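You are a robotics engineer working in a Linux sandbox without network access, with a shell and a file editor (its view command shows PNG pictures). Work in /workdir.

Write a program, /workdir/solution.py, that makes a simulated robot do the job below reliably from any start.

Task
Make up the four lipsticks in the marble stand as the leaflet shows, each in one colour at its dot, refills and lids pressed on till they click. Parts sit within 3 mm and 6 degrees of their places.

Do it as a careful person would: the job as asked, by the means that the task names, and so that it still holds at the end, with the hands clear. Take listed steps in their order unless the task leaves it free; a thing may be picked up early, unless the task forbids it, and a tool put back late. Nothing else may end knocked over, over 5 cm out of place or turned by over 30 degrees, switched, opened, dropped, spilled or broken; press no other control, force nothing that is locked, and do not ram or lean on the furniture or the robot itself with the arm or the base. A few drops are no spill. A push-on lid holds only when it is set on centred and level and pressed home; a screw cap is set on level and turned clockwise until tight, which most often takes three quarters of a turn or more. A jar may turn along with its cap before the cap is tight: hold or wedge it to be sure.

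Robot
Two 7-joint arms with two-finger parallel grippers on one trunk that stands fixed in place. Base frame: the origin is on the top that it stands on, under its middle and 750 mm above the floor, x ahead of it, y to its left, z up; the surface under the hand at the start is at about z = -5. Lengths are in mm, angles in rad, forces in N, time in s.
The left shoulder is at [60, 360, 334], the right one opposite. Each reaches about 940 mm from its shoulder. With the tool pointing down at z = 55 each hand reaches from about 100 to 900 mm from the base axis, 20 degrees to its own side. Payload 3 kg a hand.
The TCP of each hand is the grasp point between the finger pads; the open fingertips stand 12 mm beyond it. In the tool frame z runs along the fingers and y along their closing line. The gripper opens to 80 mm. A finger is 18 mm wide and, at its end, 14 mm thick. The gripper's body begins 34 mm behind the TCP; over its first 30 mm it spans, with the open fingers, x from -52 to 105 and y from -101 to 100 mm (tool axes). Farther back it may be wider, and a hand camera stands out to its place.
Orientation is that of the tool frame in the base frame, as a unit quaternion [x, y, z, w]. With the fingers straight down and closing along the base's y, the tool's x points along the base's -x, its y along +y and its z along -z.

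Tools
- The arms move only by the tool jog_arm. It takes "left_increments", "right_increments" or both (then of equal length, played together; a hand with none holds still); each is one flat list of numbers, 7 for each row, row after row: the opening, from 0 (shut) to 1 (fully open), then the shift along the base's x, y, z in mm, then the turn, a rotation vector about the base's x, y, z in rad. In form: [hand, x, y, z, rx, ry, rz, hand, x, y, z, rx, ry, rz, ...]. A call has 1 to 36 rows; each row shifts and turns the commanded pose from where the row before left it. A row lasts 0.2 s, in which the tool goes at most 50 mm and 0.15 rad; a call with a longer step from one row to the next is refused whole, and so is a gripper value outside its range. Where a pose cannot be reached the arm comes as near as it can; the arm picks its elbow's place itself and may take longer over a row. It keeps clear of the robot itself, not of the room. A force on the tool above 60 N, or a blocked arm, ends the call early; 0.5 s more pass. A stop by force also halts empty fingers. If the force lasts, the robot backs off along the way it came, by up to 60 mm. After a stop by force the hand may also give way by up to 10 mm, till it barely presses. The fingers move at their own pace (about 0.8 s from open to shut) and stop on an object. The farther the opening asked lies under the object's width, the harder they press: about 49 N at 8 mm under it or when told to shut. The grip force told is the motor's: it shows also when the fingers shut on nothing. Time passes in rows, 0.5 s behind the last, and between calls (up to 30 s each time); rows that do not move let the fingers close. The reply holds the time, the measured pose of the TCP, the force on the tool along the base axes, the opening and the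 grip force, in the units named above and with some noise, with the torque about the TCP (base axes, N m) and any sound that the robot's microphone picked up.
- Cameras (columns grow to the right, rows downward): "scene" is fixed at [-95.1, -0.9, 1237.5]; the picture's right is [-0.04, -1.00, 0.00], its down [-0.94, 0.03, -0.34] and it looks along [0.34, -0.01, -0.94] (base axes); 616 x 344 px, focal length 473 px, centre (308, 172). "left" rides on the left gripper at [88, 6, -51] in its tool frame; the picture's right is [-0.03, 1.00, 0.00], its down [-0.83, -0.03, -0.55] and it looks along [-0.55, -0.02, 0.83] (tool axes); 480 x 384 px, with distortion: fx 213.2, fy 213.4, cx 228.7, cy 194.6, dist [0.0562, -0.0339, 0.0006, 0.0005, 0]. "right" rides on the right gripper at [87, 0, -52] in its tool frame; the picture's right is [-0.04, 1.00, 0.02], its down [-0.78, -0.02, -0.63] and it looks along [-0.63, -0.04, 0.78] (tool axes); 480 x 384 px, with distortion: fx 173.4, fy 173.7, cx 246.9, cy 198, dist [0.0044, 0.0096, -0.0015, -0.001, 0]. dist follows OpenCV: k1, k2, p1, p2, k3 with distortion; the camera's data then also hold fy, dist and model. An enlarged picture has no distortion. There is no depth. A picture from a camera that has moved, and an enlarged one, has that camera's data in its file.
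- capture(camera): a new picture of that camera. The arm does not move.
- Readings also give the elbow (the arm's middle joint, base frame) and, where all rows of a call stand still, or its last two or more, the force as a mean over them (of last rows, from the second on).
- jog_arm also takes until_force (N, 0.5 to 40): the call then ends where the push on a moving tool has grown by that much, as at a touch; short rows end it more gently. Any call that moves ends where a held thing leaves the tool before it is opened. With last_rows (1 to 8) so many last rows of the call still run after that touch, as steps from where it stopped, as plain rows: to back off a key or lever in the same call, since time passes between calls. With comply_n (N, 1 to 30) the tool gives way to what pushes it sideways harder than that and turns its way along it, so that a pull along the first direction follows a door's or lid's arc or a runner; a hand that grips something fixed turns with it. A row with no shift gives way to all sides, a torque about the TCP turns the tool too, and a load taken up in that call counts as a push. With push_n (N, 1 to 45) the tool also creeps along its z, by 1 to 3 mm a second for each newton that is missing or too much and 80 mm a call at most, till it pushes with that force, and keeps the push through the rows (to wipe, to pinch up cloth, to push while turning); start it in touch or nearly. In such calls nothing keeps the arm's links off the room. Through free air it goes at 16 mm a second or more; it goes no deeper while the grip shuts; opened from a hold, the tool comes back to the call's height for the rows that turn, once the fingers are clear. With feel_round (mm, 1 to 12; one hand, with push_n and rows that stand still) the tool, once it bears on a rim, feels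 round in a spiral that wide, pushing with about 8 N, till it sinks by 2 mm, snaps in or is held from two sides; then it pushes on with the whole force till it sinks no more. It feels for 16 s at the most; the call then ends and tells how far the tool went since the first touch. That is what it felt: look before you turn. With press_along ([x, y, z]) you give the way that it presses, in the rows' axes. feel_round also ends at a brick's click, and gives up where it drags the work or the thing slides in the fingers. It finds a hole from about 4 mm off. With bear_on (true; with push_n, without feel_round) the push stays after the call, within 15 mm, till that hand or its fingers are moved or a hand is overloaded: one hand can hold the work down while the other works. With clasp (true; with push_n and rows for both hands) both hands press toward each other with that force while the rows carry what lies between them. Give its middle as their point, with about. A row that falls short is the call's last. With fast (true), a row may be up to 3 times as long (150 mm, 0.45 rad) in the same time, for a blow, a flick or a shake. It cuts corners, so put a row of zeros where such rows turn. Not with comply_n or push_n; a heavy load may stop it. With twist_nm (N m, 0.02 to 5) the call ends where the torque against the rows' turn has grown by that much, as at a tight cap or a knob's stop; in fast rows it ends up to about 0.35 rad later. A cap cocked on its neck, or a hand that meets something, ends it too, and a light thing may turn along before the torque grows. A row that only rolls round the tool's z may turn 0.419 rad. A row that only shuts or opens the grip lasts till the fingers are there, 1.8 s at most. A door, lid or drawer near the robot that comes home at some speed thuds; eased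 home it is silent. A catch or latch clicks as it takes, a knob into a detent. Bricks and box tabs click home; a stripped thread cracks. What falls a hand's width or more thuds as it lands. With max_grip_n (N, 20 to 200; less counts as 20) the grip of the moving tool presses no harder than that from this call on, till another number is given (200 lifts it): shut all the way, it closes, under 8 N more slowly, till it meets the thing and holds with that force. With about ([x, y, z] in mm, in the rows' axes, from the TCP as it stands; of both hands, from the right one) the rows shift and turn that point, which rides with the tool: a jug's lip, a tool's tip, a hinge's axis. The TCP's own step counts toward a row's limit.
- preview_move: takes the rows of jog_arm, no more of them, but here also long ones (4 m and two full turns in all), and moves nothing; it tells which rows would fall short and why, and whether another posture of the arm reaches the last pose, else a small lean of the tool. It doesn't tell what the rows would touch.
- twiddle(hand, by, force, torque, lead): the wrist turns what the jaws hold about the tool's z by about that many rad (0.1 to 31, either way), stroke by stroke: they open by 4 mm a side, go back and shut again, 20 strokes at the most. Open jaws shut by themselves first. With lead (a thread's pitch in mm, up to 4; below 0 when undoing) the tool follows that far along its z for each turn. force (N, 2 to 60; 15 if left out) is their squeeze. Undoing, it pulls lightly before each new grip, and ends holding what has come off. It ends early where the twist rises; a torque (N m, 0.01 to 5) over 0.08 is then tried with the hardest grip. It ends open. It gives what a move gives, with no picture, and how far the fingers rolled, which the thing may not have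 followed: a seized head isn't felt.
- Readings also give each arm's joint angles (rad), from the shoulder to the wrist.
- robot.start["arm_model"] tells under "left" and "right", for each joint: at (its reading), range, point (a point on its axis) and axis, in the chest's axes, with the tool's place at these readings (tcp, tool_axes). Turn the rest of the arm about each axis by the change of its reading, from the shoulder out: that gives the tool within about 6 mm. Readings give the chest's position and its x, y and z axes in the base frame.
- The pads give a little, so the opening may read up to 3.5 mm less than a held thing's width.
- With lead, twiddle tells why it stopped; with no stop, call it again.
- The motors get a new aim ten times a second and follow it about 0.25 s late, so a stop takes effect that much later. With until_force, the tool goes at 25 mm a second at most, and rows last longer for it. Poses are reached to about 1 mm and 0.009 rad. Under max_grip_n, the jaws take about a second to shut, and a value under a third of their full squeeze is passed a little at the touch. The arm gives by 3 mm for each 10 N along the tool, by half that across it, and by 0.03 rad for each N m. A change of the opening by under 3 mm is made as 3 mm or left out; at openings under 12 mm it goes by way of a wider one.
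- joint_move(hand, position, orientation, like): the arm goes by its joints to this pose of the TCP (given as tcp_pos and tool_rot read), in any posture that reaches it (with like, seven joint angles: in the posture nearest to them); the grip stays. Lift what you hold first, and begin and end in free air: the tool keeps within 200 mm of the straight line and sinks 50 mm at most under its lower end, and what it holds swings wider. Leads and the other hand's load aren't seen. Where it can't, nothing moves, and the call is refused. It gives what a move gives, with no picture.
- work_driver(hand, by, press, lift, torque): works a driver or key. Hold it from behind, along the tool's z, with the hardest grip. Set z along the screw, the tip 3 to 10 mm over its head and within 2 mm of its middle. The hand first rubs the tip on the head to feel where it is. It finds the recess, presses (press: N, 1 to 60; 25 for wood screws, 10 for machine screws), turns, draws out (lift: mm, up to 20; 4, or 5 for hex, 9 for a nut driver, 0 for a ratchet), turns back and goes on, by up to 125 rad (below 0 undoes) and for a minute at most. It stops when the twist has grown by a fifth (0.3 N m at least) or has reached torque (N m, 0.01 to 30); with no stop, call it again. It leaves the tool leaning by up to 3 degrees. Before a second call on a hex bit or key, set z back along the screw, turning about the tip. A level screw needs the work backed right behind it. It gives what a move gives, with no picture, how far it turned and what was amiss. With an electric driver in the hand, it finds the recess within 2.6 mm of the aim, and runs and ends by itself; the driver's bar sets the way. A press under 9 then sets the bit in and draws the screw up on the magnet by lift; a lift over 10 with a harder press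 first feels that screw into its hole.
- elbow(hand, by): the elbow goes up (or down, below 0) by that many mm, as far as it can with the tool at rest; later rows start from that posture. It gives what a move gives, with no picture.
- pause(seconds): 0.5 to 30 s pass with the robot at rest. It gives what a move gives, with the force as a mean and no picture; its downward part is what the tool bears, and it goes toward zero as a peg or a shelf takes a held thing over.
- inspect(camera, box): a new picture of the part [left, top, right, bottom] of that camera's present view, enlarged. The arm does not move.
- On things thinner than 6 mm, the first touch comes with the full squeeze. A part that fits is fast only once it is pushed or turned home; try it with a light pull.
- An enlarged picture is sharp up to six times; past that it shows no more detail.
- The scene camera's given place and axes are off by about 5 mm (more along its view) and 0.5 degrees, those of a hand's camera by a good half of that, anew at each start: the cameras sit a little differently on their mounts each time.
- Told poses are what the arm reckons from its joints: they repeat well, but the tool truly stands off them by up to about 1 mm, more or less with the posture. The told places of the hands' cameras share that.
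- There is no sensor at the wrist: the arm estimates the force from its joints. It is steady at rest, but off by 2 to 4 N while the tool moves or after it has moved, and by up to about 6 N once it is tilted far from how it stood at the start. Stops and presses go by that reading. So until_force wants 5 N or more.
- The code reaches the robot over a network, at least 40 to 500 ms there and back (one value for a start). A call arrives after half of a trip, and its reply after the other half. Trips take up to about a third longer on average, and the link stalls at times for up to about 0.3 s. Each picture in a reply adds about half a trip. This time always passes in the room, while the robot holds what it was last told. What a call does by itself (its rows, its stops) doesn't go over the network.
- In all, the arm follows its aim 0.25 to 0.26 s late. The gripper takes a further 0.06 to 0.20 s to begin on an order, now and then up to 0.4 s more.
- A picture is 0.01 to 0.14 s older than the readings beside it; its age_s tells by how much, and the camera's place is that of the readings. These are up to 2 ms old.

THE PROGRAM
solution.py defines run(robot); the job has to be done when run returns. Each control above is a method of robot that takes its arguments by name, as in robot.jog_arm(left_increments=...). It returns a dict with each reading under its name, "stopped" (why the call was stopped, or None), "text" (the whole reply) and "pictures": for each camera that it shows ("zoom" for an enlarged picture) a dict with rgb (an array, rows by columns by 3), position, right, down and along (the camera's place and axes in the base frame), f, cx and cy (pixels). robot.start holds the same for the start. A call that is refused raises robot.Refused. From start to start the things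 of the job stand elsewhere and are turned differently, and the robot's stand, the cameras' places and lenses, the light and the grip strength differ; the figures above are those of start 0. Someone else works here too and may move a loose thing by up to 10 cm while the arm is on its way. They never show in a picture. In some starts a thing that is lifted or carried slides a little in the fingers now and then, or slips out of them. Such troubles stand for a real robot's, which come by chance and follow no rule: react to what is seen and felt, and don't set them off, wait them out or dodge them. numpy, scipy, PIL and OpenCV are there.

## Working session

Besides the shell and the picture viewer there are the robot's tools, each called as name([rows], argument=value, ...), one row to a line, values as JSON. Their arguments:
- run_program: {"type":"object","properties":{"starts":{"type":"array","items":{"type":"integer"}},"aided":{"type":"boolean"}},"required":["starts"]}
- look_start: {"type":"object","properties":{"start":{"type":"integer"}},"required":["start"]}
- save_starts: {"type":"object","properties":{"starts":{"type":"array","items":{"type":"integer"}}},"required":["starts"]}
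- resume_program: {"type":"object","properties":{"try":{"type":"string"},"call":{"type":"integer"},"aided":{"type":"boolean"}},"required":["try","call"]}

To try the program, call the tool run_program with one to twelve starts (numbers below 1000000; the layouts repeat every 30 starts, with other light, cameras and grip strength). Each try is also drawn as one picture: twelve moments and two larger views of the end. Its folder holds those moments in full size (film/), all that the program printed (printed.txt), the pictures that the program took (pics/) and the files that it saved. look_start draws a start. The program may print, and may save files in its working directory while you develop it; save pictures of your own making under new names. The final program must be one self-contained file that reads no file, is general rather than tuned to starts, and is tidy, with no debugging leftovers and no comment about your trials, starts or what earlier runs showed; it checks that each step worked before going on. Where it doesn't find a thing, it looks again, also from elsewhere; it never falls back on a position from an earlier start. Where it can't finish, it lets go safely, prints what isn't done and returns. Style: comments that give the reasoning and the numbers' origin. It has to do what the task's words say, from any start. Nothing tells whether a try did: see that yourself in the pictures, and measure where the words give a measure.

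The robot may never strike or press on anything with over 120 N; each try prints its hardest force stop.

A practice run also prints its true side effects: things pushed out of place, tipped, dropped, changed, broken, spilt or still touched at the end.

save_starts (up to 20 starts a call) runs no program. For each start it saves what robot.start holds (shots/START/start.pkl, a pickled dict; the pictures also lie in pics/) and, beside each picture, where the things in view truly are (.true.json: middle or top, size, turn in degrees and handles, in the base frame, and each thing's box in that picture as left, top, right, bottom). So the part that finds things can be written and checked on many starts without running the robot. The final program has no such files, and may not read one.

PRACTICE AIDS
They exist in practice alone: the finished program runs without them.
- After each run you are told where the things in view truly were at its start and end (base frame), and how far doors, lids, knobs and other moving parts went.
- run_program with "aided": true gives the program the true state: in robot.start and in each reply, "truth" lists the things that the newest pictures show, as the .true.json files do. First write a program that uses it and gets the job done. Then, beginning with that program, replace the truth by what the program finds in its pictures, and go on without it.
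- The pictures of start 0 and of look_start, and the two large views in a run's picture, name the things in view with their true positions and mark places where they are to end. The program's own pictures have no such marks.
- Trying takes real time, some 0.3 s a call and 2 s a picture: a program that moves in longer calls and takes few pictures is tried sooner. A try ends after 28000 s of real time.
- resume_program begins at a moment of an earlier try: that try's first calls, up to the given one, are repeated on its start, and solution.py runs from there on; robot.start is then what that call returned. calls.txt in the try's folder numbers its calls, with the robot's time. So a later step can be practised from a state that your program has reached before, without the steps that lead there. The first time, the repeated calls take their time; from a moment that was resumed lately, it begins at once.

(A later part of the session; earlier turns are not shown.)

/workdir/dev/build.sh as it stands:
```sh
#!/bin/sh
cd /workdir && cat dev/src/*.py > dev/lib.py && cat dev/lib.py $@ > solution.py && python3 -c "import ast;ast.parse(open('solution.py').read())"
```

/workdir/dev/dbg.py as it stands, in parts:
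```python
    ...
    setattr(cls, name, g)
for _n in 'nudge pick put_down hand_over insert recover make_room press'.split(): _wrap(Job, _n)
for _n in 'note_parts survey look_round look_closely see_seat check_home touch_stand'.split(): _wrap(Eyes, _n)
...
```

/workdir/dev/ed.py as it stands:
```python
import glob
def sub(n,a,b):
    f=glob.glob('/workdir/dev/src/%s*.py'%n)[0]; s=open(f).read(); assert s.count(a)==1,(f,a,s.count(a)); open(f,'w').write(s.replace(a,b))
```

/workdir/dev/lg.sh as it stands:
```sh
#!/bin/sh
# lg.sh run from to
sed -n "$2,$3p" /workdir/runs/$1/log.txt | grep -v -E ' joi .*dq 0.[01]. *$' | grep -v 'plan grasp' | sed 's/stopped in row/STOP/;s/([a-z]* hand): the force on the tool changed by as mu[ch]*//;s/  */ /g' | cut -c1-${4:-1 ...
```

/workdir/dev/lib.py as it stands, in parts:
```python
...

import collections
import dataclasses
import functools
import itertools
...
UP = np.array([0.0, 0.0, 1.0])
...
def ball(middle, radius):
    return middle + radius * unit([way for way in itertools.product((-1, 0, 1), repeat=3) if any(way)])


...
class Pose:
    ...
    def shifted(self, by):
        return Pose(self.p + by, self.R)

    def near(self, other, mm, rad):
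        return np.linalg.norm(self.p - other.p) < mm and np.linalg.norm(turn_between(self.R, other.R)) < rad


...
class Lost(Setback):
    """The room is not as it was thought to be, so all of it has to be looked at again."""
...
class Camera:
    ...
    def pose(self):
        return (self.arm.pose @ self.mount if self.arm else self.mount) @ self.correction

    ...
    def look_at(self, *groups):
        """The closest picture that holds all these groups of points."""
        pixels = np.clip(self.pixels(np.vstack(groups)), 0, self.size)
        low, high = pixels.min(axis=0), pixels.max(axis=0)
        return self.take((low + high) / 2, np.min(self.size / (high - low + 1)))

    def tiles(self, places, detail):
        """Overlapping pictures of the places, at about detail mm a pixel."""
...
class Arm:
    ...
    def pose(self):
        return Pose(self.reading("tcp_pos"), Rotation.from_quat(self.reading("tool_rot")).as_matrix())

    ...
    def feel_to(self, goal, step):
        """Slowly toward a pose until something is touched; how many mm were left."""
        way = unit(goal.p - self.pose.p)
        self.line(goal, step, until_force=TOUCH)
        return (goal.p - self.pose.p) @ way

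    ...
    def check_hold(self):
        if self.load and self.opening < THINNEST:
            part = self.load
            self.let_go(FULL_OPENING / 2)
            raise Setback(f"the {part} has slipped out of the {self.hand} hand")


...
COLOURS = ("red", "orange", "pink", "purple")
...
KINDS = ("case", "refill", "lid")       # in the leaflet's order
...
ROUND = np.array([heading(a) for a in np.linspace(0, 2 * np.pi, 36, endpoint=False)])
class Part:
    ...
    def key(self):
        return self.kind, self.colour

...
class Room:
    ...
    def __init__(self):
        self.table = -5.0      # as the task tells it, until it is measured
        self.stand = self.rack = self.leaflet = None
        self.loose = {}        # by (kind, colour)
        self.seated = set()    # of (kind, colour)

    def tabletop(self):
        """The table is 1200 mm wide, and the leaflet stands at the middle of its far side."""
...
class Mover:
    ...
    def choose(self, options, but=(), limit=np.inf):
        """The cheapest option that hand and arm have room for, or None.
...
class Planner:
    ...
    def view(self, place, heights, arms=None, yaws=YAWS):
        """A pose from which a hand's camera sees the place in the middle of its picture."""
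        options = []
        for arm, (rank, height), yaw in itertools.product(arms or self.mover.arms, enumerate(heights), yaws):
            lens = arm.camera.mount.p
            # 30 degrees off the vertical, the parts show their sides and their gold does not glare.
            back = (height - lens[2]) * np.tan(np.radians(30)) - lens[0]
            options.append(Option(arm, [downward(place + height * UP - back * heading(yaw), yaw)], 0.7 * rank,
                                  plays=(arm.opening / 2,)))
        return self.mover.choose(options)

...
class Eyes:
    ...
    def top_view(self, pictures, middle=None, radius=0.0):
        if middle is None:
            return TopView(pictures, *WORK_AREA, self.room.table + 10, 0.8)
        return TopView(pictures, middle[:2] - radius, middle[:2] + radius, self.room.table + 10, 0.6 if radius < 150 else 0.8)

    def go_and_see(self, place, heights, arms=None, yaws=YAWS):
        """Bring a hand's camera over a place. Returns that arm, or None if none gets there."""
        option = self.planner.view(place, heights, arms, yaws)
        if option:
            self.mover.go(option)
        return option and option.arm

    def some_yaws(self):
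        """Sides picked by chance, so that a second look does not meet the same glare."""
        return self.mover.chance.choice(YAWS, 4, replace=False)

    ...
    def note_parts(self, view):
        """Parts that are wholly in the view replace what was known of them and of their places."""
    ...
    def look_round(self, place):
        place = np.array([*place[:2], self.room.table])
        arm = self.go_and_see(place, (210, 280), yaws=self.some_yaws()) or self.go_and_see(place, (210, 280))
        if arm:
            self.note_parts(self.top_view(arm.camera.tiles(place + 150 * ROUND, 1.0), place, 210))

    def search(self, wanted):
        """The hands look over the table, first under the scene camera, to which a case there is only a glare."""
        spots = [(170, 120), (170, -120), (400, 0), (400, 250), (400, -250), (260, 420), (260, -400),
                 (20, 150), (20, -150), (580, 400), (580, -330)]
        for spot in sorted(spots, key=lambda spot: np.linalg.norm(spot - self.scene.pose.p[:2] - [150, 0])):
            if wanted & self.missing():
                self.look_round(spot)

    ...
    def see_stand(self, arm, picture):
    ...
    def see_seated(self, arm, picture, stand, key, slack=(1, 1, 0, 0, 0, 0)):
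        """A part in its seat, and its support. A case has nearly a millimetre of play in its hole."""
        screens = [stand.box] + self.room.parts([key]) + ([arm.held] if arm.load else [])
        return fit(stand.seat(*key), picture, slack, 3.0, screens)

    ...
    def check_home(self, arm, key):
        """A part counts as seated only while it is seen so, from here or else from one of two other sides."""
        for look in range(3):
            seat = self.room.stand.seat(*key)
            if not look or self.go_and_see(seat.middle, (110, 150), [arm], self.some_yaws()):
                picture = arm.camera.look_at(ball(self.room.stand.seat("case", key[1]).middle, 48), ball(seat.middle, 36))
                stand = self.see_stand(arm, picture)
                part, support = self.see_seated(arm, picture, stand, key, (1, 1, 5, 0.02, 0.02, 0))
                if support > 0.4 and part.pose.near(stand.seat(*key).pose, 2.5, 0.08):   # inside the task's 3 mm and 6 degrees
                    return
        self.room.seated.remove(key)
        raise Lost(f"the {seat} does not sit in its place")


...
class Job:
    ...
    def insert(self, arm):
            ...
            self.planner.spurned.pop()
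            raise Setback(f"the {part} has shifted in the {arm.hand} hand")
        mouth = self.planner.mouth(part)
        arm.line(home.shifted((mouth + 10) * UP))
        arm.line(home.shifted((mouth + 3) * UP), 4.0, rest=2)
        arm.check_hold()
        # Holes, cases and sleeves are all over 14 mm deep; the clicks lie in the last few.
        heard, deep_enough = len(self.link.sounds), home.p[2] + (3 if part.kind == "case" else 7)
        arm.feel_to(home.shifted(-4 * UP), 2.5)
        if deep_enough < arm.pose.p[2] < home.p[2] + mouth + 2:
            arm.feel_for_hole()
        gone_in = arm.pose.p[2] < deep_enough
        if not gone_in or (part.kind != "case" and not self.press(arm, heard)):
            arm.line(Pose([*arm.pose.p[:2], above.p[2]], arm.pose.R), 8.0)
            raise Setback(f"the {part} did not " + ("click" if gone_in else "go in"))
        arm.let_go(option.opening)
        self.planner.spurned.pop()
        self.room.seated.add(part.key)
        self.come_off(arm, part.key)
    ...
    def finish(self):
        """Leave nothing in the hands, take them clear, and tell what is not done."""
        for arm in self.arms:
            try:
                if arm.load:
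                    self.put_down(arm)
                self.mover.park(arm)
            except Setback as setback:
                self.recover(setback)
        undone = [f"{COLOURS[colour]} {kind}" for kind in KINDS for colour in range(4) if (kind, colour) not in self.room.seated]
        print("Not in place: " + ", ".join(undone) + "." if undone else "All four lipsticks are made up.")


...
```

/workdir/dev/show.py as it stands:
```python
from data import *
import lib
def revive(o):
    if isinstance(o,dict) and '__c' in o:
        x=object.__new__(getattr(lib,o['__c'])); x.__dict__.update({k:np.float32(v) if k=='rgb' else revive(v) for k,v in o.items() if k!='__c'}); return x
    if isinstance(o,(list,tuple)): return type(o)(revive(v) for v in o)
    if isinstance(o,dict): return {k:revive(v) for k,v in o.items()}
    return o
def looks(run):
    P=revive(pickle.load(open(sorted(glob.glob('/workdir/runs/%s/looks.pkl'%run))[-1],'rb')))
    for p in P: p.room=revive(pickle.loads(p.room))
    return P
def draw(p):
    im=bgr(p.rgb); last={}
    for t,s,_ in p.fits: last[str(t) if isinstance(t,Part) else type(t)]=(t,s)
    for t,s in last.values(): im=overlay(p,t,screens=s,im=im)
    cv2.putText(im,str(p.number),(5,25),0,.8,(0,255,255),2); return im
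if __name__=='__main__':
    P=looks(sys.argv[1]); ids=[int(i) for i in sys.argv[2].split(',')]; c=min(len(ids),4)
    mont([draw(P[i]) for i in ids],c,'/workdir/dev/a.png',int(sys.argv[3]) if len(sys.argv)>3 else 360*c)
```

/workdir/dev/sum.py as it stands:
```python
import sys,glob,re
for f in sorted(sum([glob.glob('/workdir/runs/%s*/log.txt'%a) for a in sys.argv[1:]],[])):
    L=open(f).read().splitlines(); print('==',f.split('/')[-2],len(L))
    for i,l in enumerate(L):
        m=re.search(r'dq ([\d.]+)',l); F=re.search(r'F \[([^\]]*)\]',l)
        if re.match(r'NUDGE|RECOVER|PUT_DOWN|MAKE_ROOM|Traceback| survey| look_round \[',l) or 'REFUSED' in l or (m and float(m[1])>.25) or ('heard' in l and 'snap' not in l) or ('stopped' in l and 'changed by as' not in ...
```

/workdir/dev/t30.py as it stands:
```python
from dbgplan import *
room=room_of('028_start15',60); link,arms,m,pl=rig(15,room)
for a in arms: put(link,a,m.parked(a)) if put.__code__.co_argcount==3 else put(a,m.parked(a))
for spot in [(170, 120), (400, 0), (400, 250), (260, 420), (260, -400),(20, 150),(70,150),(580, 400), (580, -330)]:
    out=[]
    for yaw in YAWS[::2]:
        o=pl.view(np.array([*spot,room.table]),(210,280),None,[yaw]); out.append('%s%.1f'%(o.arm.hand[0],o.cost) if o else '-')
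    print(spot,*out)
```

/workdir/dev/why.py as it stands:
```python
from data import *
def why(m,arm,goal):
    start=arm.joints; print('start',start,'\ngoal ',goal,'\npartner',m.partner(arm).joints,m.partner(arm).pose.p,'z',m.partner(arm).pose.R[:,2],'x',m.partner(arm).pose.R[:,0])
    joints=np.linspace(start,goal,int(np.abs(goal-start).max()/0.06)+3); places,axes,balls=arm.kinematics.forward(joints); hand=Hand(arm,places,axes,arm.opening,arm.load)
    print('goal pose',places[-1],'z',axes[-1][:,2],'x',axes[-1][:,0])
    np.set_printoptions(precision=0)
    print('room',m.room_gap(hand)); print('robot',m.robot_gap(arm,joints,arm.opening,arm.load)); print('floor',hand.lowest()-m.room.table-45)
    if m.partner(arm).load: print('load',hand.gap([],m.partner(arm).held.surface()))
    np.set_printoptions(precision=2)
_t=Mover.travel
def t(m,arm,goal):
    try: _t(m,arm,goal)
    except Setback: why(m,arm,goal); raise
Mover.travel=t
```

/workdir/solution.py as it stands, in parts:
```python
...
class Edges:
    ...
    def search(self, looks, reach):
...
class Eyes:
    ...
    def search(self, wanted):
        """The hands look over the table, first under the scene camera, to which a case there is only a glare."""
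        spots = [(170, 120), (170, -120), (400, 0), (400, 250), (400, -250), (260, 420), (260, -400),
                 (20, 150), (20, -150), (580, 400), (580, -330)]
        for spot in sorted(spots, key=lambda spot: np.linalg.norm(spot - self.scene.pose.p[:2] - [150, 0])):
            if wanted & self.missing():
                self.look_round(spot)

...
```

```bash
cd /workdir/dev; sed -i 's/^for a in arms: put.*/for a in arms: a.take_posture(m.parked(a))/' t30.py; python3 t30.py; cat mock.py
```

```text
(170, 120) l4.5 - r1.0 r0.4 r0.2 r0.3 r0.3 r0.3 - - - -
(400, 0) l0.2 r0.2 r0.2 r0.2 r0.4 l0.3 l0.3 l0.3 r0.4 l0.2 l0.2 l0.2
(400, 250) r0.2 r0.2 r0.2 r0.2 r0.2 r0.2 r0.3 r0.3 r0.3 l1.4 l2.2 r0.3
(260, 420) - - - r0.9 r0.2 r0.6 l2.4 l2.3 l2.7 l3.8 - -
(260, -400) - - - - - r2.3 r2.3 l0.3 l0.3 l0.9 - -
(20, 150) l4.1 - - - - r2.9 - - - - - -
(70, 150) - - - r4.5 r1.9 r1.2 l4.7 - - - - -
(580, 400) l0.1 l0.2 l0.2 l0.2 l1.1 l1.2 l0.3 l0.3 l0.2 l0.2 l0.2 l0.3
(580, -330) r0.1 r0.2 r0.3 r0.2 r0.2 r0.3 r0.3 r0.8 r2.8 r0.3 r0.2 r0.2
from why import *
class FakeLink:
    def __init__(s,n): s.start=pickle.load(open(f'/workdir/shots/{n%30}/start.pkl','rb')); s.readings=dict(s.start); s.sounds=[]; s.n=0
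    def call(s,c,**k):
        if c=='capture': return s.start
        if c=='joint_move':
            h=k['hand']; s.n+=1; s.readings.update({h+'_tcp_pos':k['position'],h+'_tool_rot':k['orientation'],h+'_joint angles':k['like']})
        return dict(stopped=None,text='')
def rig(n,room):
    link=FakeLink(n); arms=[Arm(link,h) for h in HANDS]; m=Mover(arms,room)
    for a in arms: a.take_posture(m.parked(a))
    return link,arms,m,Planner(m)
def put(arm,pose):
    Q=arm.kinematics.postures(pose); arm.take_posture(Q[np.argmin(np.linalg.norm(Q-arm.joints,axis=1))])
if __name__=='__main__':
  import time
  V=os.environ.get('V')
  for n in [int(a) for a in sys.argv[1:]] or STARTS:
    room=pickle.load(open('rooms.pkl','rb'))[n]; room.leaflet=room.leaflet.at(room.leaflet.pose)
    link,arms,m,pl=rig(n,room); job=object.__new__(Job); job.room=room; job.planner=pl; job.setbacks=collections.Counter(); out=[]; t0=time.time()
    for kind in KINDS:
        while (keys:=[k for k in room.loose if k[0]==kind]):
            key=job.next_part(keys); part=room.loose[key]; o=pl.grasp(part)
            if not o:
                g=pl.nudge(part); out.append(f'NOGRASP {part} nudge {g and g.poses[-1].p-g.poses[1].p}')
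                if g and len(out)<18: room.loose[key]=part.at(part.pose.shifted(g.poses[-1].p-g.poses[1].p))
                else: del room.loose[key]
                continue
            a=o.arm; link.readings[a.hand+'_opening']=o.opening; m.go(o); del room.loose[key]
            a.load=as_load(part,o.poses[1]); a.load_width=link.readings[a.hand+'_opening']=o.grip.span; put(a,o.poses[-1]); s=f'{kind[0]}{key[1]}{a.hand[0].upper()}{o.cost:.1f}'+('E' if o.grip.squeeze<200 else '')
            if not held_by_top(a.load):
                h=pl.handover(a)
                if not h:
                    f=pl.free_place(a); m.go(f); room.loose[key]=a.load.at(f.poses[1]@a.load.pose); a.load=None; out.append(s+'>down'); 
                    if len(out)>20: break
                    continue
                b=m.partner(a); link.readings[b.hand+'_opening']=36; m.travel(a,h[0]); m.travel(b,h[1]); put(b,backed(b.pose,-HOVER)); b.load=a.held.at(b.pose.inverse()@a.held.pose); a.load=None; s+='h%d'%a.pose.p[2]; put(a,backed(a.pose,40)); a=b
            i=pl.insertion(a,a.load); m.go(i); a.load=None; room.seated.add(key); put(a,i.poses[2].shifted(60*UP)); out.append(s+'/%.1f'%i.cost); V and print(out[-1],link.n,'%.0fs'%(time.time()-t0),flush=True)
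        room.seated|={(kind,c) for c in range(4)}
    print(n,*out,'moves',link.n,'%.0fs'%(time.time()-t0))
```

```bash
cd /workdir/dev; python3 - <<'E'
from ed import sub
sub('00','import collections\n','import collections\nimport contextlib\n')
sub('80','''        arm = self.go_and_see(place, (210, 280), yaws=self.some_yaws()) or self.go_and_see(place, (210, 280))
        if arm:
            self.note_parts(self.top_view(arm.camera.tiles(place + 150 * ROUND, 1.0), place, 210))
''','''        with contextlib.suppress(Setback):   # a look that no arm gets to is left out
            arm = self.go_and_see(place, (210, 280), yaws=self.some_yaws()) or self.go_and_see(place, (210, 280))
            if arm:
                self.note_parts(self.top_view(arm.camera.tiles(place + 150 * ROUND, 1.0), place, 210))
''')
sub('80','''(260, 420), (260, -400),
                 (20, 150), (20, -150), (580, 400), (580, -330)]
        for spot in sorted(spots, key=lambda spot: np.linalg.norm(spot - self.scene.pose.p[:2] - [150, 0])):
''','''(260, 420), (260, -400),
                 (580, 400), (580, -330)]
        spots.sort(key=lambda spot: np.linalg.norm(spot - self.scene.pose.p[:2] - [150, 0]))
        for spot in spots + [(80, 150), (80, -150)]:   # beside the head, the arms have least room
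''')
sub('75','''                                  plays=(arm.opening / 2,)))
        return self.mover.choose(options)''','''                                  plays=(arm.opening / 2,)))
        return self.mover.choose(options, limit=3.5)   # no look is worth a contorted arm''')
sub('80','''        """A part counts as seated only while it is seen so, from here or else from one of two other sides."""
        for look in range(3):
            seat = self.room.stand.seat(*key)
            if not look or self.go_and_see(seat.middle, (110, 150), [arm], self.some_yaws()):
                picture = arm.camera.look_at(ball(self.room.stand.seat("case", key[1]).middle, 48), ball(seat.middle, 36))
                stand = self.see_stand(arm, picture)
                part, support = self.see_seated(arm, picture, stand, key, (1, 1, 5, 0.02, 0.02, 0))
                if support > 0.4 and part.pose.near(stand.seat(*key).pose, 2.5, 0.08):   # inside the task's 3 mm and 6 degrees
                    return
        self.room.seated.remove(key)
        raise Lost(f"the {seat} does not sit in its place")
''','''        """A part has to be seen in its seat, from here or else from one of three other sides."""
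        room = self.room
        for look in range(4):
            seat = room.stand.seat(*key)
            with contextlib.suppress(Setback):
                if not look or self.go_and_see(seat.middle, (110, 150), [arm], self.some_yaws()):
                    picture = arm.camera.look_at(ball(room.stand.seat("case", key[1]).middle, 48), ball(seat.middle, 36))
                    stand = self.see_stand(arm, picture)
                    part, support = self.see_seated(arm, picture, stand, key, (1, 1, 5, 0.02, 0.02, 0))
                    if support > 0.4 and part.pose.near(stand.seat(*key).pose, 2.5, 0.08):   # inside 3 mm and 6 degrees
                        return room.doubtful.discard(key)
        # A case can be taken up and put in again. What has clicked is one piece with its case, and is left alone.
        if seat.kind == "case":
            room.seated.remove(key)
        else:
            room.doubtful.add(key)
        raise Lost(f"the {seat} is not to be seen in its place")
''')
sub('40','''        self.seated = set()    # of (kind, colour)
''','''        self.seated = set()    # of (kind, colour)
        self.doubtful = set()  # those of them that clicked, but were not seen in place afterwards
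''')
sub('90','''        arm.feel_to(home.shifted(-4 * UP), 2.5)
        if deep''','''        arm.feel_to(home.shifted(-4 * UP), 2.5)
        arm.check_hold()
        if deep''')
sub('90','''        undone = [f"{COLOURS[colour]} {kind}" for kind in KINDS for colour in range(4) if (kind, colour) not in self.room.seated]
''','''        done = self.room.seated - self.room.doubtful
        undone = [f"{COLOURS[colour]} {kind}" for kind in KINDS for colour in range(4) if (kind, colour) not in done]
''')
E
sed -i "s/make_room press'/make_room press come_off'/" dbg.py; ./build.sh dev/dbg.py
```

```text
(no output)
```

run_program(starts=[19,21,23,25,28,29,40,45])

```text
start 19: the program ran to its end; ended at 712 s after 448 calls; force stops 0; side effects: none; picture: runs/035_start19/film.png
truly, at the start (base frame, mm): lipstick stand middle [339.0, 16.0, 2.0], turned -116.0 degrees; lipstick case middle [431.0, 286.0, 8.0], turned 167.0 degrees; lipstick case middle [240.0, 110.0, 8.0], turned -75.0 degrees; lipstick case middle [407.0, 164.0, 8.0], turned 151.0 degrees; lipstick case middle [232.0, -36.0, 8.0], turned -81.0 degrees; lipstick refill middle [455.0, 107.0, 24.0], turned -40.0 degrees; lipstick lid middle [338.0, -293.0, 2.0], turned -59.0 degrees; lipstick refill middle [411.0, -67.0, -1.0], turned -72.0 degrees; lipstick lid middle [404.0, -189.0, 2.0], turned 103.0 degrees; lipstick refill middle [469.0, 153.0, 24.0], turned -7.0 degrees; lipstick lid middle [237.0, -152.0, 2.0], turned -102.0 degrees; lipstick refill middle [482.0, 199.0, 24.0], turned 7.0 degrees; lipstick lid middle [237.0, -233.0, 2.0], turned 104.0 degrees; leaflet middle [599.0, -21.0, 130.0], turned -102.0 degrees; refill rack middle [462.0, 130.0, 0.0], turned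 -107.0 degrees; small petal ring middle [868.0, -379.0, 12.0], turned 123.0 degrees
truly, at the end (base frame, mm): lipstick stand middle [340.0, 16.0, 2.0], turned -116.0 degrees; lipstick case middle [379.0, 78.0, 16.0], turned -15.0 degrees; lipstick case middle [357.0, 35.0, 16.0], turned 108.0 degrees; lipstick case middle [336.0, -8.0, 16.0], turned 134.0 degrees; lipstick case middle [315.0, -51.0, 16.0], turned -17.0 degrees; lipstick refill middle [379.0, 78.0, 45.0], turned 109.0 degrees; lipstick lid middle [379.0, 78.0, 56.0], turned 150.0 degrees; lipstick refill middle [357.0, 35.0, 45.0], turned -79.0 degrees; lipstick lid middle [357.0, 35.0, 56.0], turned 169.0 degrees; lipstick refill middle [336.0, -8.0, 45.0], turned 144.0 degrees; lipstick lid middle [336.0, -8.0, 56.0], turned 149.0 degrees; lipstick refill middle [315.0, -51.0, 45.0], turned 37.0 degrees; lipstick lid middle [315.0, -51.0, 56.0], turned -149.0 degrees
All four lipsticks are made up.

start 21: the program ran to its end; ended at 705 s after 471 calls; force stops 0; side effects: none; picture: runs/035_start21/film.png
truly, at the start (base frame, mm): lipstick stand middle [309.0, 71.0, 8.0], turned 174.0 degrees; lipstick case middle [257.0, -19.0, 13.0], turned -147.0 degrees; lipstick case middle [358.0, 1.0, 13.0], turned -88.0 degrees; lipstick case middle [378.0, 269.0, 13.0], turned -143.0 degrees; lipstick case middle [473.0, 172.0, 13.0], turned -63.0 degrees; lipstick refill middle [482.0, 3.0, 29.0], turned 163.0 degrees; lipstick lid middle [317.0, 161.0, 7.0], turned 5.0 degrees; lipstick refill middle [327.0, -82.0, 5.0], turned -130.0 degrees; lipstick lid middle [418.0, -155.0, 7.0], turned -62.0 degrees; lipstick refill middle [491.0, 49.0, 29.0], turned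 -39.0 degrees; lipstick lid middle [406.0, 149.0, 7.0], turned -49.0 degrees; lipstick refill middle [499.0, 95.0, 29.0], turned 157.0 degrees; lipstick lid middle [243.0, -281.0, 7.0], turned 97.0 degrees; leaflet middle [610.0, -63.0, 133.0], turned -99.0 degrees; refill rack middle [487.0, 26.0, 6.0], turned -100.0 degrees
truly, at the end (base frame, mm): lipstick stand middle [310.0, 71.0, 8.0], turned 174.0 degrees; lipstick case middle [378.0, 57.0, 21.0], turned 33.0 degrees; lipstick case middle [332.0, 62.0, 21.0], turned -119.0 degrees; lipstick case middle [286.0, 66.0, 21.0], turned 39.0 degrees; lipstick case middle [239.0, 71.0, 21.0], turned -108.0 degrees; lipstick refill middle [378.0, 57.0, 49.0], turned 178.0 degrees; lipstick lid middle [378.0, 57.0, 60.0], turned -18.0 degrees; lipstick lid middle [332.0, 62.0, 60.0], turned 31.0 degrees; lipstick refill middle [286.0, 66.0, 49.0], turned -9.0 degrees; lipstick lid middle [286.0, 66.0, 60.0], turned 157.0 degrees; lipstick refill middle [239.0, 71.0, 49.0], turned -173.0 degrees; lipstick lid middle [239.0, 71.0, 60.0], turned 90.0 degrees
All four lipsticks are made up.

start 23: the program ran to its end; ended at 629 s after 436 calls; force stops 0; side effects: none; picture: runs/035_start23/film.png
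truly, at the start (base frame, mm): lipstick stand middle [286.0, 37.0, 3.0], turned -138.0 degrees; lipstick case middle [408.0, 248.0, 9.0], turned -103.0 degrees; lipstick case middle [365.0, 324.0, 9.0], turned 57.0 degrees; lipstick case middle [538.0, 218.0, 9.0], turned 46.0 degrees; lipstick case middle [397.0, 197.0, 9.0], turned 112.0 degrees; lipstick refill middle [444.0, 27.0, 24.0], turned 163.0 degrees; lipstick lid middle [248.0, -216.0, 3.0], turned -153.0 degrees; lipstick refill middle [428.0, -17.0, 24.0], turned -36.0 degrees; lipstick lid middle [239.0, -129.0, 3.0], turned -19.0 degrees; lipstick refill middle [463.0, 216.0, 0.0], turned -116.0 degrees; lipstick lid middle [374.0, -219.0, 3.0], turned -134.0 degrees; lipstick refill middle [411.0, -61.0, 24.0], turned 93.0 degrees; lipstick lid middle [134.0, -214.0, 3.0], turned -99.0 degrees; leaflet middle [582.0, -47.0, 129.0], turned -101.0 degrees; refill rack middle [436.0, 5.0, 1.0], turned -110.0 degrees
truly, at the end (base frame, mm): lipstick stand middle [285.0, 37.0, 3.0], turned -138.0 degrees; lipstick case middle [342.0, 79.0, 16.0], turned 77.0 degrees; lipstick case middle [308.0, 48.0, 16.0], turned -124.0 degrees; lipstick case middle [273.0, 16.0, 16.0], turned -88.0 degrees; lipstick case middle [238.0, -16.0, 16.0], turned 112.0 degrees; lipstick refill middle [342.0, 79.0, 45.0], turned 164.0 degrees; lipstick lid middle [342.0, 79.0, 56.0], turned 150.0 degrees; lipstick refill middle [308.0, 48.0, 45.0], turned -66.0 degrees; lipstick lid middle [308.0, 48.0, 56.0], turned 154.0 degrees; lipstick refill middle [273.0, 16.0, 45.0], turned 158.0 degrees; lipstick lid middle [273.0, 16.0, 56.0], turned 75.0 degrees; lipstick refill middle [238.0, -16.0, 45.0], turned 46.0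 degrees; lipstick lid middle [238.0, -16.0, 56.0], turned -151.0 degrees
All four lipsticks are made up.

start 25: the program ran to its end; ended at 634 s after 440 calls; force stops 0; side effects: none; picture: runs/035_start25/film.png
truly, at the start (base frame, mm): lipstick stand middle [352.0, 85.0, 8.0], turned 100.0 degrees; lipstick case middle [244.0, -102.0, 14.0], turned -22.0 degrees; lipstick case middle [272.0, 56.0, 14.0], turned 119.0 degrees; lipstick case middle [213.0, 238.0, 14.0], turned 177.0 degrees; lipstick case middle [278.0, -66.0, 14.0], turned 137.0 degrees; lipstick refill middle [492.0, 114.0, 32.0], turned 102.0 degrees; lipstick lid middle [433.0, -153.0, 7.0], turned 103.0 degrees; lipstick refill middle [490.0, -112.0, 4.0], turned -176.0 degrees; lipstick lid middle [379.0, 246.0, 7.0], turned -157.0 degrees; lipstick refill middle [445.0, 259.0, 4.0], turned 119.0 degrees; lipstick lid middle [336.0, -106.0, 7.0], turned 38.0 degrees; lipstick refill middle [489.0, 60.0, 32.0], turned -16.0 degrees; lipstick lid middle [305.0, -203.0, 7.0], turned -80.0 degrees; leaflet middle [644.0, 108.0, 126.0], turned -88.0 degrees; refill rack middle [491.0, 87.0, 6.0], turned -93.0 degrees
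truly, at the end (base frame, mm): lipstick stand middle [353.0, 87.0, 8.0], turned 100.0 degrees; lipstick case middle [359.0, 7.0, 23.0], turned 38.0 degrees; lipstick case middle [349.0, 59.0, 23.0], turned 60.0 degrees; lipstick case middle [340.0, 112.0, 23.0], turned 177.0 degrees; lipstick case middle [330.0, 165.0, 23.0], turned 151.0 degrees; lipstick refill middle [359.0, 7.0, 55.0], turned 177.0 degrees; lipstick lid middle [359.0, 7.0, 68.0], turned 142.0 degrees; lipstick refill middle [349.0, 59.0, 55.0], turned 135.0 degrees; lipstick lid middle [349.0, 59.0, 68.0], turned 135.0 degrees; lipstick refill middle [340.0, 112.0, 55.0], turned 90.0 degrees; lipstick lid middle [340.0, 112.0, 68.0], turned 45.0 degrees; lipstick refill middle [330.0, 165.0, 55.0], turned 30.0 degrees; lipstick lid middle [330.0, 165.0, 68.0], turned 60.0 degrees
All four lipsticks are made up.

start 28: the program ran to its end; ended at 880 s after 539 calls; force stops 0; side effects: none; picture: runs/035_start28/film.png
truly, at the start (base frame, mm): lipstick stand middle [363.0, -32.0, 9.0], turned -94.0 degrees; lipstick case middle [242.0, 224.0, 14.0], turned 32.0 degrees; lipstick case middle [297.0, -167.0, 14.0], turned 47.0 degrees; lipstick case middle [273.0, -78.0, 14.0], turned -49.0 degrees; lipstick case middle [505.0, 171.0, 14.0], turned 119.0 degrees; lipstick refill middle [457.0, 35.0, 5.0], turned -30.0 degrees; lipstick lid middle [471.0, -259.0, 20.0], turned -51.0 degrees; lipstick refill middle [443.0, -67.0, 5.0], turned 35.0 degrees; lipstick lid middle [322.0, 266.0, 20.0], turned -100.0 degrees; lipstick refill middle [406.0, 144.0, 5.0], turned -107.0 degrees; lipstick lid middle [249.0, -304.0, 8.0], turned 135.0 degrees; lipstick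 refill middle [450.0, -21.0, 5.0], turned -55.0 degrees; lipstick lid middle [182.0, -118.0, 8.0], turned 81.0 degrees; leaflet middle [633.0, -81.0, 127.0], turned -98.0 degrees; refill rack middle [498.0, -17.0, 7.0], turned -99.0 degrees
truly, at the end (base frame, mm): lipstick stand middle [363.0, -29.0, 9.0], turned -94.0 degrees; lipstick case middle [375.0, 41.0, 22.0], turned -27.0 degrees; lipstick case middle [371.0, -6.0, 22.0], turned -132.0 degrees; lipstick case middle [368.0, -53.0, 22.0], turned 157.0 degrees; lipstick case middle [365.0, -101.0, 22.0], turned -60.0 degrees; lipstick refill middle [375.0, 41.0, 51.0], turned -72.0 degrees; lipstick lid middle [375.0, 41.0, 62.0], turned -53.0 degrees; lipstick refill middle [371.0, -6.0, 51.0], turned -23.0 degrees; lipstick lid middle [371.0, -6.0, 62.0], turned -146.0 degrees; lipstick refill middle [368.0, -53.0, 51.0], turned 60.0 degrees; lipstick lid middle [368.0, -53.0, 62.0], turned 130.0 degrees; lipstick refill middle [365.0, -101.0, 51.0], turned 177.0 degrees; lipstick lid middle [365.0, -101.0, 62.0], turned -164.0 degrees
Setback: the orange lid has slipped out of the right hand.
All four lipsticks are made up.

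start 29: the program ran to its end; ended at 700 s after 488 calls; force stops 0; side effects: none; picture: runs/035_start29/film.png
truly, at the start (base frame, mm): lipstick stand middle [340.0, 35.0, 3.0], turned -84.0 degrees; lipstick case middle [151.0, 126.0, 10.0], turned 138.0 degrees; lipstick case middle [229.0, -67.0, 10.0], turned 17.0 degrees; lipstick case middle [250.0, 109.0, 10.0], turned -130.0 degrees; lipstick case middle [236.0, -7.0, 10.0], turned -118.0 degrees; lipstick refill middle [475.0, -70.0, 28.0], turned -116.0 degrees; lipstick lid middle [464.0, 292.0, 3.0], turned 30.0 degrees; lipstick refill middle [441.0, 32.0, 28.0], turned 18.0 degrees; lipstick lid middle [404.0, -145.0, 3.0], turned -134.0 degrees; lipstick refill middle [357.0, 214.0, 0.0], turned -21.0 degrees; lipstick lid middle [375.0, -233.0, 3.0], turned -137.0 degrees; lipstick refill middle [458.0, -19.0, 28.0], turned 77.0 degrees; lipstick lid middle [302.0, -263.0, 3.0], turned -65.0 degrees; leaflet middle [607.0, 20.0, 116.0], turned -83.0 degrees; refill rack middle [449.0, 7.0, 1.0], turned -72.0 degrees
truly, at the end (base frame, mm): lipstick stand middle [339.0, 35.0, 3.0], turned -85.0 degrees; lipstick case middle [345.0, 62.0, 19.0], turned 74.0 degrees; lipstick case middle [350.0, 9.0, 19.0], turned 51.0 degrees; lipstick case middle [354.0, -46.0, 19.0], turned -134.0 degrees; lipstick refill middle [340.0, 116.0, 52.0], turned -85.0 degrees; lipstick lid middle [340.0, 116.0, 64.0], turned 75.0 degrees; lipstick refill middle [345.0, 62.0, 52.0], turned 1.0 degrees; lipstick lid middle [345.0, 62.0, 64.0], turned 116.0 degrees; lipstick refill middle [350.0, 9.0, 52.0], turned 44.0 degrees; lipstick lid middle [350.0, 9.0, 64.0], turned 152.0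 degrees; lipstick refill middle [354.0, -46.0, 52.0], turned 168.0 degrees; lipstick lid middle [354.0, -46.0, 64.0], turned 164.0 degrees
Setback: the pink refill has slipped out of the right hand.
All four lipsticks are made up.

start 40: the program ran to its end; ended at 688 s after 426 calls; force stops 0; side effects: none; picture: runs/035_start40/film.png
truly, at the start (base frame, mm): lipstick stand middle [313.0, 63.0, 7.0], turned -108.0 degrees; lipstick case middle [255.0, 229.0, 12.0], turned -25.0 degrees; lipstick case middle [390.0, 421.0, 12.0], turned 120.0 degrees; lipstick case middle [208.0, 165.0, 12.0], turned 74.0 degrees; lipstick case middle [310.0, -159.0, 12.0], turned 13.0 degrees; lipstick refill middle [433.0, 125.0, 28.0], turned 85.0 degrees; lipstick lid middle [238.0, -169.0, 6.0], turned -162.0 degrees; lipstick refill middle [410.0, -113.0, 4.0], turned -25.0 degrees; lipstick lid middle [273.0, 306.0, 18.0], turned -77.0 degrees; lipstick refill middle [445.0, 172.0, 28.0], turned -8.0 degrees; lipstick lid middle [204.0, -60.0, 6.0], turned 81.0 degrees; lipstick refill middle [453.0, -43.0, 4.0], turned -137.0 degrees; lipstick lid middle [253.0, -267.0, 6.0], turned -104.0 degrees; leaflet middle [582.0, 77.0, 134.0], turned -94.0 degrees; refill rack middle [427.0, 102.0, 5.0], turned -105.0 degrees
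truly, at the end (base frame, mm): lipstick stand middle [313.0, 63.0, 7.0], turned -108.0 degrees; lipstick case middle [344.0, 130.0, 20.0], turned -84.0 degrees; lipstick case middle [329.0, 84.0, 20.0], turned 75.0 degrees; lipstick case middle [313.0, 38.0, 20.0], turned -107.0 degrees; lipstick refill middle [344.0, 130.0, 50.0], turned 115.0 degrees; lipstick lid middle [344.0, 130.0, 61.0], turned 46.0 degrees; lipstick refill middle [329.0, 84.0, 50.0], turned 97.0 degrees; lipstick lid middle [329.0, 84.0, 61.0], turned 179.0 degrees; lipstick refill middle [313.0, 38.0, 50.0], turned 36.0 degrees; lipstick lid middle [313.0, 38.0, 61.0], turned 30.0 degrees; lipstick refill middle [298.0, -9.0, 50.0], turned 90.0 degrees; lipstick lid middle [298.0, -9.0, 61.0], turned 134.0 degrees
All four lipsticks are made up.

start 45: the program ran to its end; ended at 725 s after 487 calls; force stops 0; side effects: none; picture: runs/035_start45/film.png
truly, at the start (base frame, mm): lipstick stand middle [287.0, 33.0, 5.0], turned 113.0 degrees; lipstick case middle [406.0, 194.0, 12.0], turned -50.0 degrees; lipstick case middle [367.0, 257.0, 12.0], turned -38.0 degrees; lipstick case middle [219.0, 322.0, 12.0], turned -137.0 degrees; lipstick case middle [167.0, -175.0, 12.0], turned 107.0 degrees; lipstick refill middle [414.0, 42.0, 29.0], turned -137.0 degrees; lipstick lid middle [295.0, -316.0, 5.0], turned -103.0 degrees; lipstick refill middle [474.0, -107.0, 2.0], turned 40.0 degrees; lipstick lid middle [460.0, -187.0, 5.0], turned 96.0 degrees; lipstick refill middle [480.0, 211.0, 2.0], turned -19.0 degrees; lipstick lid middle [349.0, -169.0, 5.0], turned 44.0 degrees; lipstick refill middle [424.0, -9.0, 29.0], turned -154.0 degrees; lipstick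 lid middle [402.0, 310.0, 5.0], turned 52.0 degrees; leaflet middle [618.0, 30.0, 119.0], turned -94.0 degrees; refill rack middle [419.0, 16.0, 3.0], turned -79.0 degrees
truly, at the end (base frame, mm): lipstick stand middle [281.0, 28.0, 5.0], turned 114.0 degrees; lipstick case middle [306.0, -47.0, 20.0], turned -48.0 degrees; lipstick case middle [284.0, 1.0, 20.0], turned 142.0 degrees; lipstick case middle [263.0, 49.0, 20.0], turned 117.0 degrees; lipstick case middle [241.0, 97.0, 20.0], turned -159.0 degrees; lipstick refill middle [306.0, -47.0, 52.0], turned -90.0 degrees; lipstick lid middle [306.0, -47.0, 64.0], turned -152.0 degrees; lipstick refill middle [284.0, 1.0, 52.0], turned 103.0 degrees; lipstick lid middle [284.0, 1.0, 64.0], turned 118.0 degrees; lipstick refill middle [263.0, 49.0, 52.0], turned 164.0 degrees; lipstick lid middle [263.0, 49.0, 64.0], turned 148.0 degrees; lipstick refill middle [241.0, 97.0, 52.0], turned 162.0 degrees; lipstick lid middle [241.0, 97.0, 64.0], turned 165.0 degrees
All four lipsticks are made up.
```

```bash
cd /workdir/dev; cp ../solution.py ../dev/good_035.py; python3 sum.py 035 | cut -c1-170; cat > ends.py <<'E'
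import sys,glob,cv2,numpy as np
from show import *
ims=[]
for d in sorted(glob.glob('/workdir/runs/%s_start*'%sys.argv[1])):
    im=cv2.imread(d+'/film.png'); print(im.shape); break
E
python3 ends.py 035; python3 - <<'E'
import glob,re
out=[]
for f in sorted(glob.glob('/workdir/runs/035_*/log.txt')):
    L=open(f).read().splitlines()
    for i,l in enumerate(L):
        if l.startswith('COME_OFF'):
            j=i+1;s=[]
            while 'check_home' not in L[j]:
                m=re.search(r'sup ([\d.]+)',L[j]); j+=1
                if m: s.append(float(m[1]))
            out.append((round(s[0]-s[1],2),s,l[9:],f[18:26],i))
for o in sorted(out)[:8]: print(o)
E
```

```text
== 035_start19 735
371 PUT_DOWN right
550    #323 512s joi r [ 333.2 -130.6  173.7] F [ 0.5  2.8 -2.8] o 35.9  dq 0.26 
666 PUT_DOWN left
== 035_start21 745
115  survey
424    #265 393s jog r [286.2  65.6  54.1] F [-0.6  0.   2.4] o 15.4  stopped in row 5 (right hand): it sank and bears again, or is held fro heard: snap
675 PUT_DOWN right
== 035_start23 715
== 035_start25 693
== 035_start28 822
209 PUT_DOWN right
380 PUT_DOWN right
474 PUT_DOWN left
635    #400 REFUSED joint_move was refused: it found no way there; nothing moved
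749    #479 788s joi r [365.4 156.8 129.9] F [2.7 1.4 0.6] o 0.0  dq 1.28 stopped (right hand): the held thing left the tool; the commanded pose
751 RECOVER the orange lid has slipped out of the right hand
752  survey
== 035_start29 768
209    #139 198s jog r [380.5 207.3  83.2] F [2.8 1.3 0.7] o 0.0  stopped in row 4 (right hand): the held thing left the tool; the comma
211 RECOVER the pink refill has slipped out of the right hand
213  survey
243    #169 REFUSED joint_move was refused: it found no way there; nothing moved
568    #355 505s joi r [353.2   9.5 201.6] F [ 0.8 -0.6  0.6] o 24.7  dq 0.58 
== 035_start40 692
398    #233 363s jog r [450.1 -44.7   9.5] F [-0.1  0.6  2.3] o 16.3  stopped in row 1 (right hand): the held thing left the tool; the comma
404 PUT_DOWN right
== 035_start45 754
164    #99 REFUSED joint_move was refused: it found no way there; nothing moved
247 PUT_DOWN left
389    #241 366s jog l [311.2 -44.6  55.4] F [-0.9 -0.2 -0.3] o 18.3  stopped in row 5 (left hand): it sank and bears again, or is held from heard: snap
420 PUT_DOWN left
(1000, 1280, 3)
(-0.26, [0.57, 0.83, 0.83, 0.34], "right ('lid', 2)", 'start45/', 543)
(-0.2, [0.66, 0.86, 0.83, 0.44], "right ('lid', 0)", 'start45/', 739)
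(-0.17, [0.69, 0.86, 0.87, 0.42], "right ('lid', 2)", 'start29/', 589)
(-0.12, [0.62, 0.74, 0.81, 0.3], "right ('lid', 1)", 'start29/', 494)
(0.02, [0.33, 0.31], "left ('refill', 0)", 'start45/', 391)
(0.04, [0.37, 0.33], "right ('refill', 0)", 'start29/', 419)
(0.08, [0.55, 0.47], "right ('lid', 0)", 'start23/', 574)
(0.16, [0.41, 0.25], "right ('refill', 2)", 'start21/', 426)
```

```bash
cd /workdir/dev; ./lg.sh 035_start45 530 553 110; echo; ./lg.sh 035_start29 574 598 110; echo;  ./lg.sh 035_start40 393 403 170; ./lg.sh 035_start45 380 395 110 | tail -14
```

```text
 fit pic56 Stand sup 0.85 d [-0.1 -0. -0.1] rot [0. 0. 0.]
 fit pic56 pink refill sup 0.75 d [-0.3 0.5 0. ] rot [0. 0. 0.]
 #329 499s jog r [269.1 52.5 136.6] F [0.5 1.3 2. ] o 23.8 
 #330 500s jog r [269. 52.3 129.6] F [-1. -1.1 1.2] o 23.8 
 #331 505s jog r [268.6 52.6 84.3] F [0.2 1. 1.5] o 23.8 STOP 20 
PRESS right 
 #332 506s jog r [269.1 53.3 84.2] F [0.8 0.4 5.3] o 23.8 
 #333 507s jog r [269.7 53.1 83.9] F [0.2 0. 9.7] o 23.8 
 #334 509s jog r [269.7 53.4 83.8] F [ 0.4 -0.9 14.7] o 23.8 
 #335 510s jog r [269.7 53.3 81.8] F [ 2. 0.2 13.5] o 23.8 
 #336 512s jog r [270. 53.7 81.6] F [ 0.4 -1. 16.7] o 23.8 
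 #337 513s jog r [269.7 53.5 79.6] F [ 0.2 -0.8 18. ] o 24.2 heard: snap
 #338 514s jog r [269.3 53. 79.8] F [0.8 2. 3.1] o 24.2 
 #339 515s jog r [268.7 52.6 79.7] F [1. 2.1 2.5] o 33.9 
COME_OFF right ('lid', 2)
 #340 517s jog r [268.7 52.3 87.5] F [ 0.7 -0.1 0.6] o 33.9 
 fit pic57 pink lid sup 0.57 d [ 1.5 -3.1 0. ] rot [3.2 0.2 0. ]
 fit pic57 pink lid sup 0.83 d [-1.2 -3.8 -0.1] rot [ 3.8 0.2 -0. ]
 #342 518s jog r [262.5 52. 87. ] F [ 1.2 0.8 -0.1] o 33.9 
 #343 519s jog r [274.1 52. 87. ] F [-0.3 0.7 1.3] o 33.9 
 #344 520s jog r [268.7 52.6 87.5] F [ 1.3 -0.3 0.5] o 33.9 
 fit pic58 pink lid sup 0.83 d [-5.5 -1.8 -0.2] rot [0.1 0.4 0. ]
 fit pic58 pink lid sup 0.34 d [-2.3 -1.5 -0. ] rot [0.3 0.7 0. ]
 #346 522s jog r [268.8 52.1 139.3] F [0.3 1.4 0.3] o 33.9 

 #358 507s jog r [353.4 8.6 138.4] F [ 0.5 -0.2 2. ] o 24.7 
 #359 508s jog r [353.6 8.8 132. ] F [ 0.2 -0.8 1.5] o 24.7 
 #360 513s jog r [353.7 9.6 85.3] F [ 0.2 -0.7 0.4] o 24.7 STOP 21 
PRESS right 
 #361 515s jog r [354. 9.5 85.2] F [-0.6 -0.9 4.3] o 24.7 
 #362 516s jog r [354.1 9.8 85. ] F [-1.6 -1.9 9.8] o 24.7 
 #363 517s jog r [354.1 9.7 84.9] F [-1.7 -2.1 14.3] o 24.7 
 #364 519s jog r [354.6 10.2 85. ] F [-2.2 -3. 19.2] o 24.7 
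 #365 520s jog r [355.1 10.5 84.9] F [-2.1 -3.4 21.6] o 24.7 
 #366 522s jog r [355.6 10.6 83.3] F [-1.2 -3.8 24. ] o 24.7 
 #367 523s jog r [355.7 10.4 81.2] F [-1.1 -4.8 24.6] o 24.7 
 #368 524s jog r [355.8 10.5 81.1] F [-1.9 -5.8 29.6] o 24.7 
 #369 526s jog r [355.9 10.6 81. ] F [-2.8 -7.3 34.6] o 24.7 
 #370 527s jog r [355.9 10.4 80.1] F [-2.9 -8.6 37.5] o 24.7 heard: snap
 #371 528s jog r [355.1 9.2 80.6] F [ 2.7 -0.3 4.7] o 24.7 
 #372 530s jog r [354. 9.7 80.4] F [ 1.1 -0.8 3.2] o 34.6 
COME_OFF right ('lid', 2)
 #373 531s jog r [353.8 9.6 88.5] F [ 0.1 -0.7 0.7] o 34.6 
 fit pic75 pink lid sup 0.69 d [ 1.8 -2.6 0. ] rot [ 2.2 -1.7 -0. ]
 fit pic75 pink lid sup 0.86 d [ 0. -3. 0.] rot [ 2.6 -0.1 0. ]
 #375 532s jog r [349.3 9.3 88.2] F [ 4.5 0.1 -0.1] o 34.6 
 #376 533s jog r [359.9 10. 88.5] F [-0.1 -0.4 0.9] o 34.6 
 #377 534s jog r [353.9 9.8 88.3] F [2.2 0.7 0.2] o 34.6 
 fit pic76 pink lid sup 0.87 d [-2.5 -0.1 -0. ] rot [-0.1 -0.5 0. ]
 fit pic76 pink lid sup 0.42 d [-6.8 -0.5 -0.2] rot [ 0.9 2.5 -0. ]

 fit pic48 purple refill sup 0.96 d [0. 0.1 0. ] rot [ 0. -0. 0.1]
 #230 357s jog r [439. -45.9 68.7] F [0.2 0.4 2.1] o 44.0 
 #231 358s jog r [442.5 -46.4 50.5] F [-0.1 -0.7 2.8] o 44.0 
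 #232 360s jog r [450.1 -44.7 9.5] F [-0.7 0.7 2.2] o 44.0 
 #233 363s jog r [450.1 -44.7 9.5] F [-0.1 0.6 2.3] o 16.3 STOP 1 (right hand): the held thing left the tool; the comma
 #234 364s jog r [450.1 -44.7 9.5] F [-0.2 0.7 2.4] o 16.3 
 #235 366s jog r [450.9 -43.7 29.9] F [0.5 0.5 0.7] o 16.3 
 #236 367s jog r [450.1 -44. 84.7] F [-0.2 0.4 2.1] o 16.3 
HAND_OVER right
 plan handover right -> none 0.1s
 see_seat left
 fit pic44 red refill sup 0.87 d [ 0.2 -0.1 0.5] rot [-0. 0.2 0. ]
 fit pic44 Stand sup 0.86 d [-0.2 -0.2 -0.2] rot [-0. -0. 0.]
 fit pic44 red case sup 0.61 d [ 1.2 -0.1 0. ] rot [0. 0. 0.]
 #238 360s jog l [311.2 -42.8 83.1] F [0.6 1.1 1.2] o 18.3 
 #239 361s jog l [311.5 -43.3 76.2] F [-0.4 0.7 0.9] o 18.3 
 #240 363s jog l [311.3 -43.6 70.5] F [0.9 0.8 1.6] o 18.3 STOP 5 
 #241 366s jog l [311.2 -44.6 55.4] F [-0.9 -0.2 -0.3] o 18.3 STOP 5 (left hand): it sank and bears again, or 
PRESS left 
 #242 367s jog l [311.2 -44.6 55.3] F [-1. -0.1 -0.9] o 28.5 
COME_OFF left ('refill', 0)
 #243 368s jog l [310.8 -44.5 62.5] F [0.4 0.1 0.5] o 28.5 
 fit pic45 red refill sup 0.33 d [-5.9 -2.1 0.1] rot [-1.6 3.9 -0. ]
 fit pic45 red refill sup 0.31 d [ 0.8 -1.5 -0. ] rot [ 0.2 -0.2 0. ]
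```

```bash
cd /workdir; cat > /tmp/depth.py <<'E'
import numpy as np, cv2
from scipy.spatial.transform import Rotation
def run(robot):
    H='right'; S=dict(robot.start); aim=np.array(S[H+'_tcp_pos']); R=Rotation.from_quat(S[H+'_tool_rot']).as_matrix()
    def lid():
        t=robot.capture(camera=H)['truth']
        return min((x for x in t if x['name'].endswith('lid')),key=lambda x:np.hypot(*(np.array(x['centre'])-aim)[:2]))
    def go(g,p,rest=2,**k):
        d=np.array(p)-aim; n=max(2,int(np.linalg.norm(d)/8)); aim[:]=p
        S.update(robot.jog_arm(**{H+'_increments':[g/80,*map(float,d/n),0,0,0]*n+[g/80,0,0,0,0,0,0]*rest},**k))
    for depth in DEPTHS:
        c=lid(); top=c['centre'][2]+c['size'][2]/2; x,y=c['centre'][:2]
        go(35,[x,y,top+20]); go(35,[x,y,top-depth]); go(0,aim.copy(),6,max_grip_n=200); z0=S[H+'_tcp_pos'][2]; o=S[H+'_opening']; tr=[]
        for k in range(8):
            go(0,aim-[0,0,2.5]); tr.append('%.0f:%.1f'%(S[H+'_force'][2],z0-S[H+'_tcp_pos'][2]))
            if S[H+'_force'][2]>44: break
        go(0,[x,y,S[H+'_tcp_pos'][2]]); go(35,aim.copy(),4); tilt=lid()['tilt']
        print('depth',depth,round(top-z0,1),'o',o,*tr,'tilt',tilt)
        go(35,aim+[0,0,8])
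        for k in range(3):
            if lid()['tilt']>2:
                a=aim.copy()
                for s in (1,-1,0): go(35,a+s*7*R[:,0])
        go(35,[x,y,top+20])
E
(cat /tmp/depth.py; echo "DEPTHS=[0,2,4,6,8,10,13,18]") > solution.py
```

```text
(no output)
```

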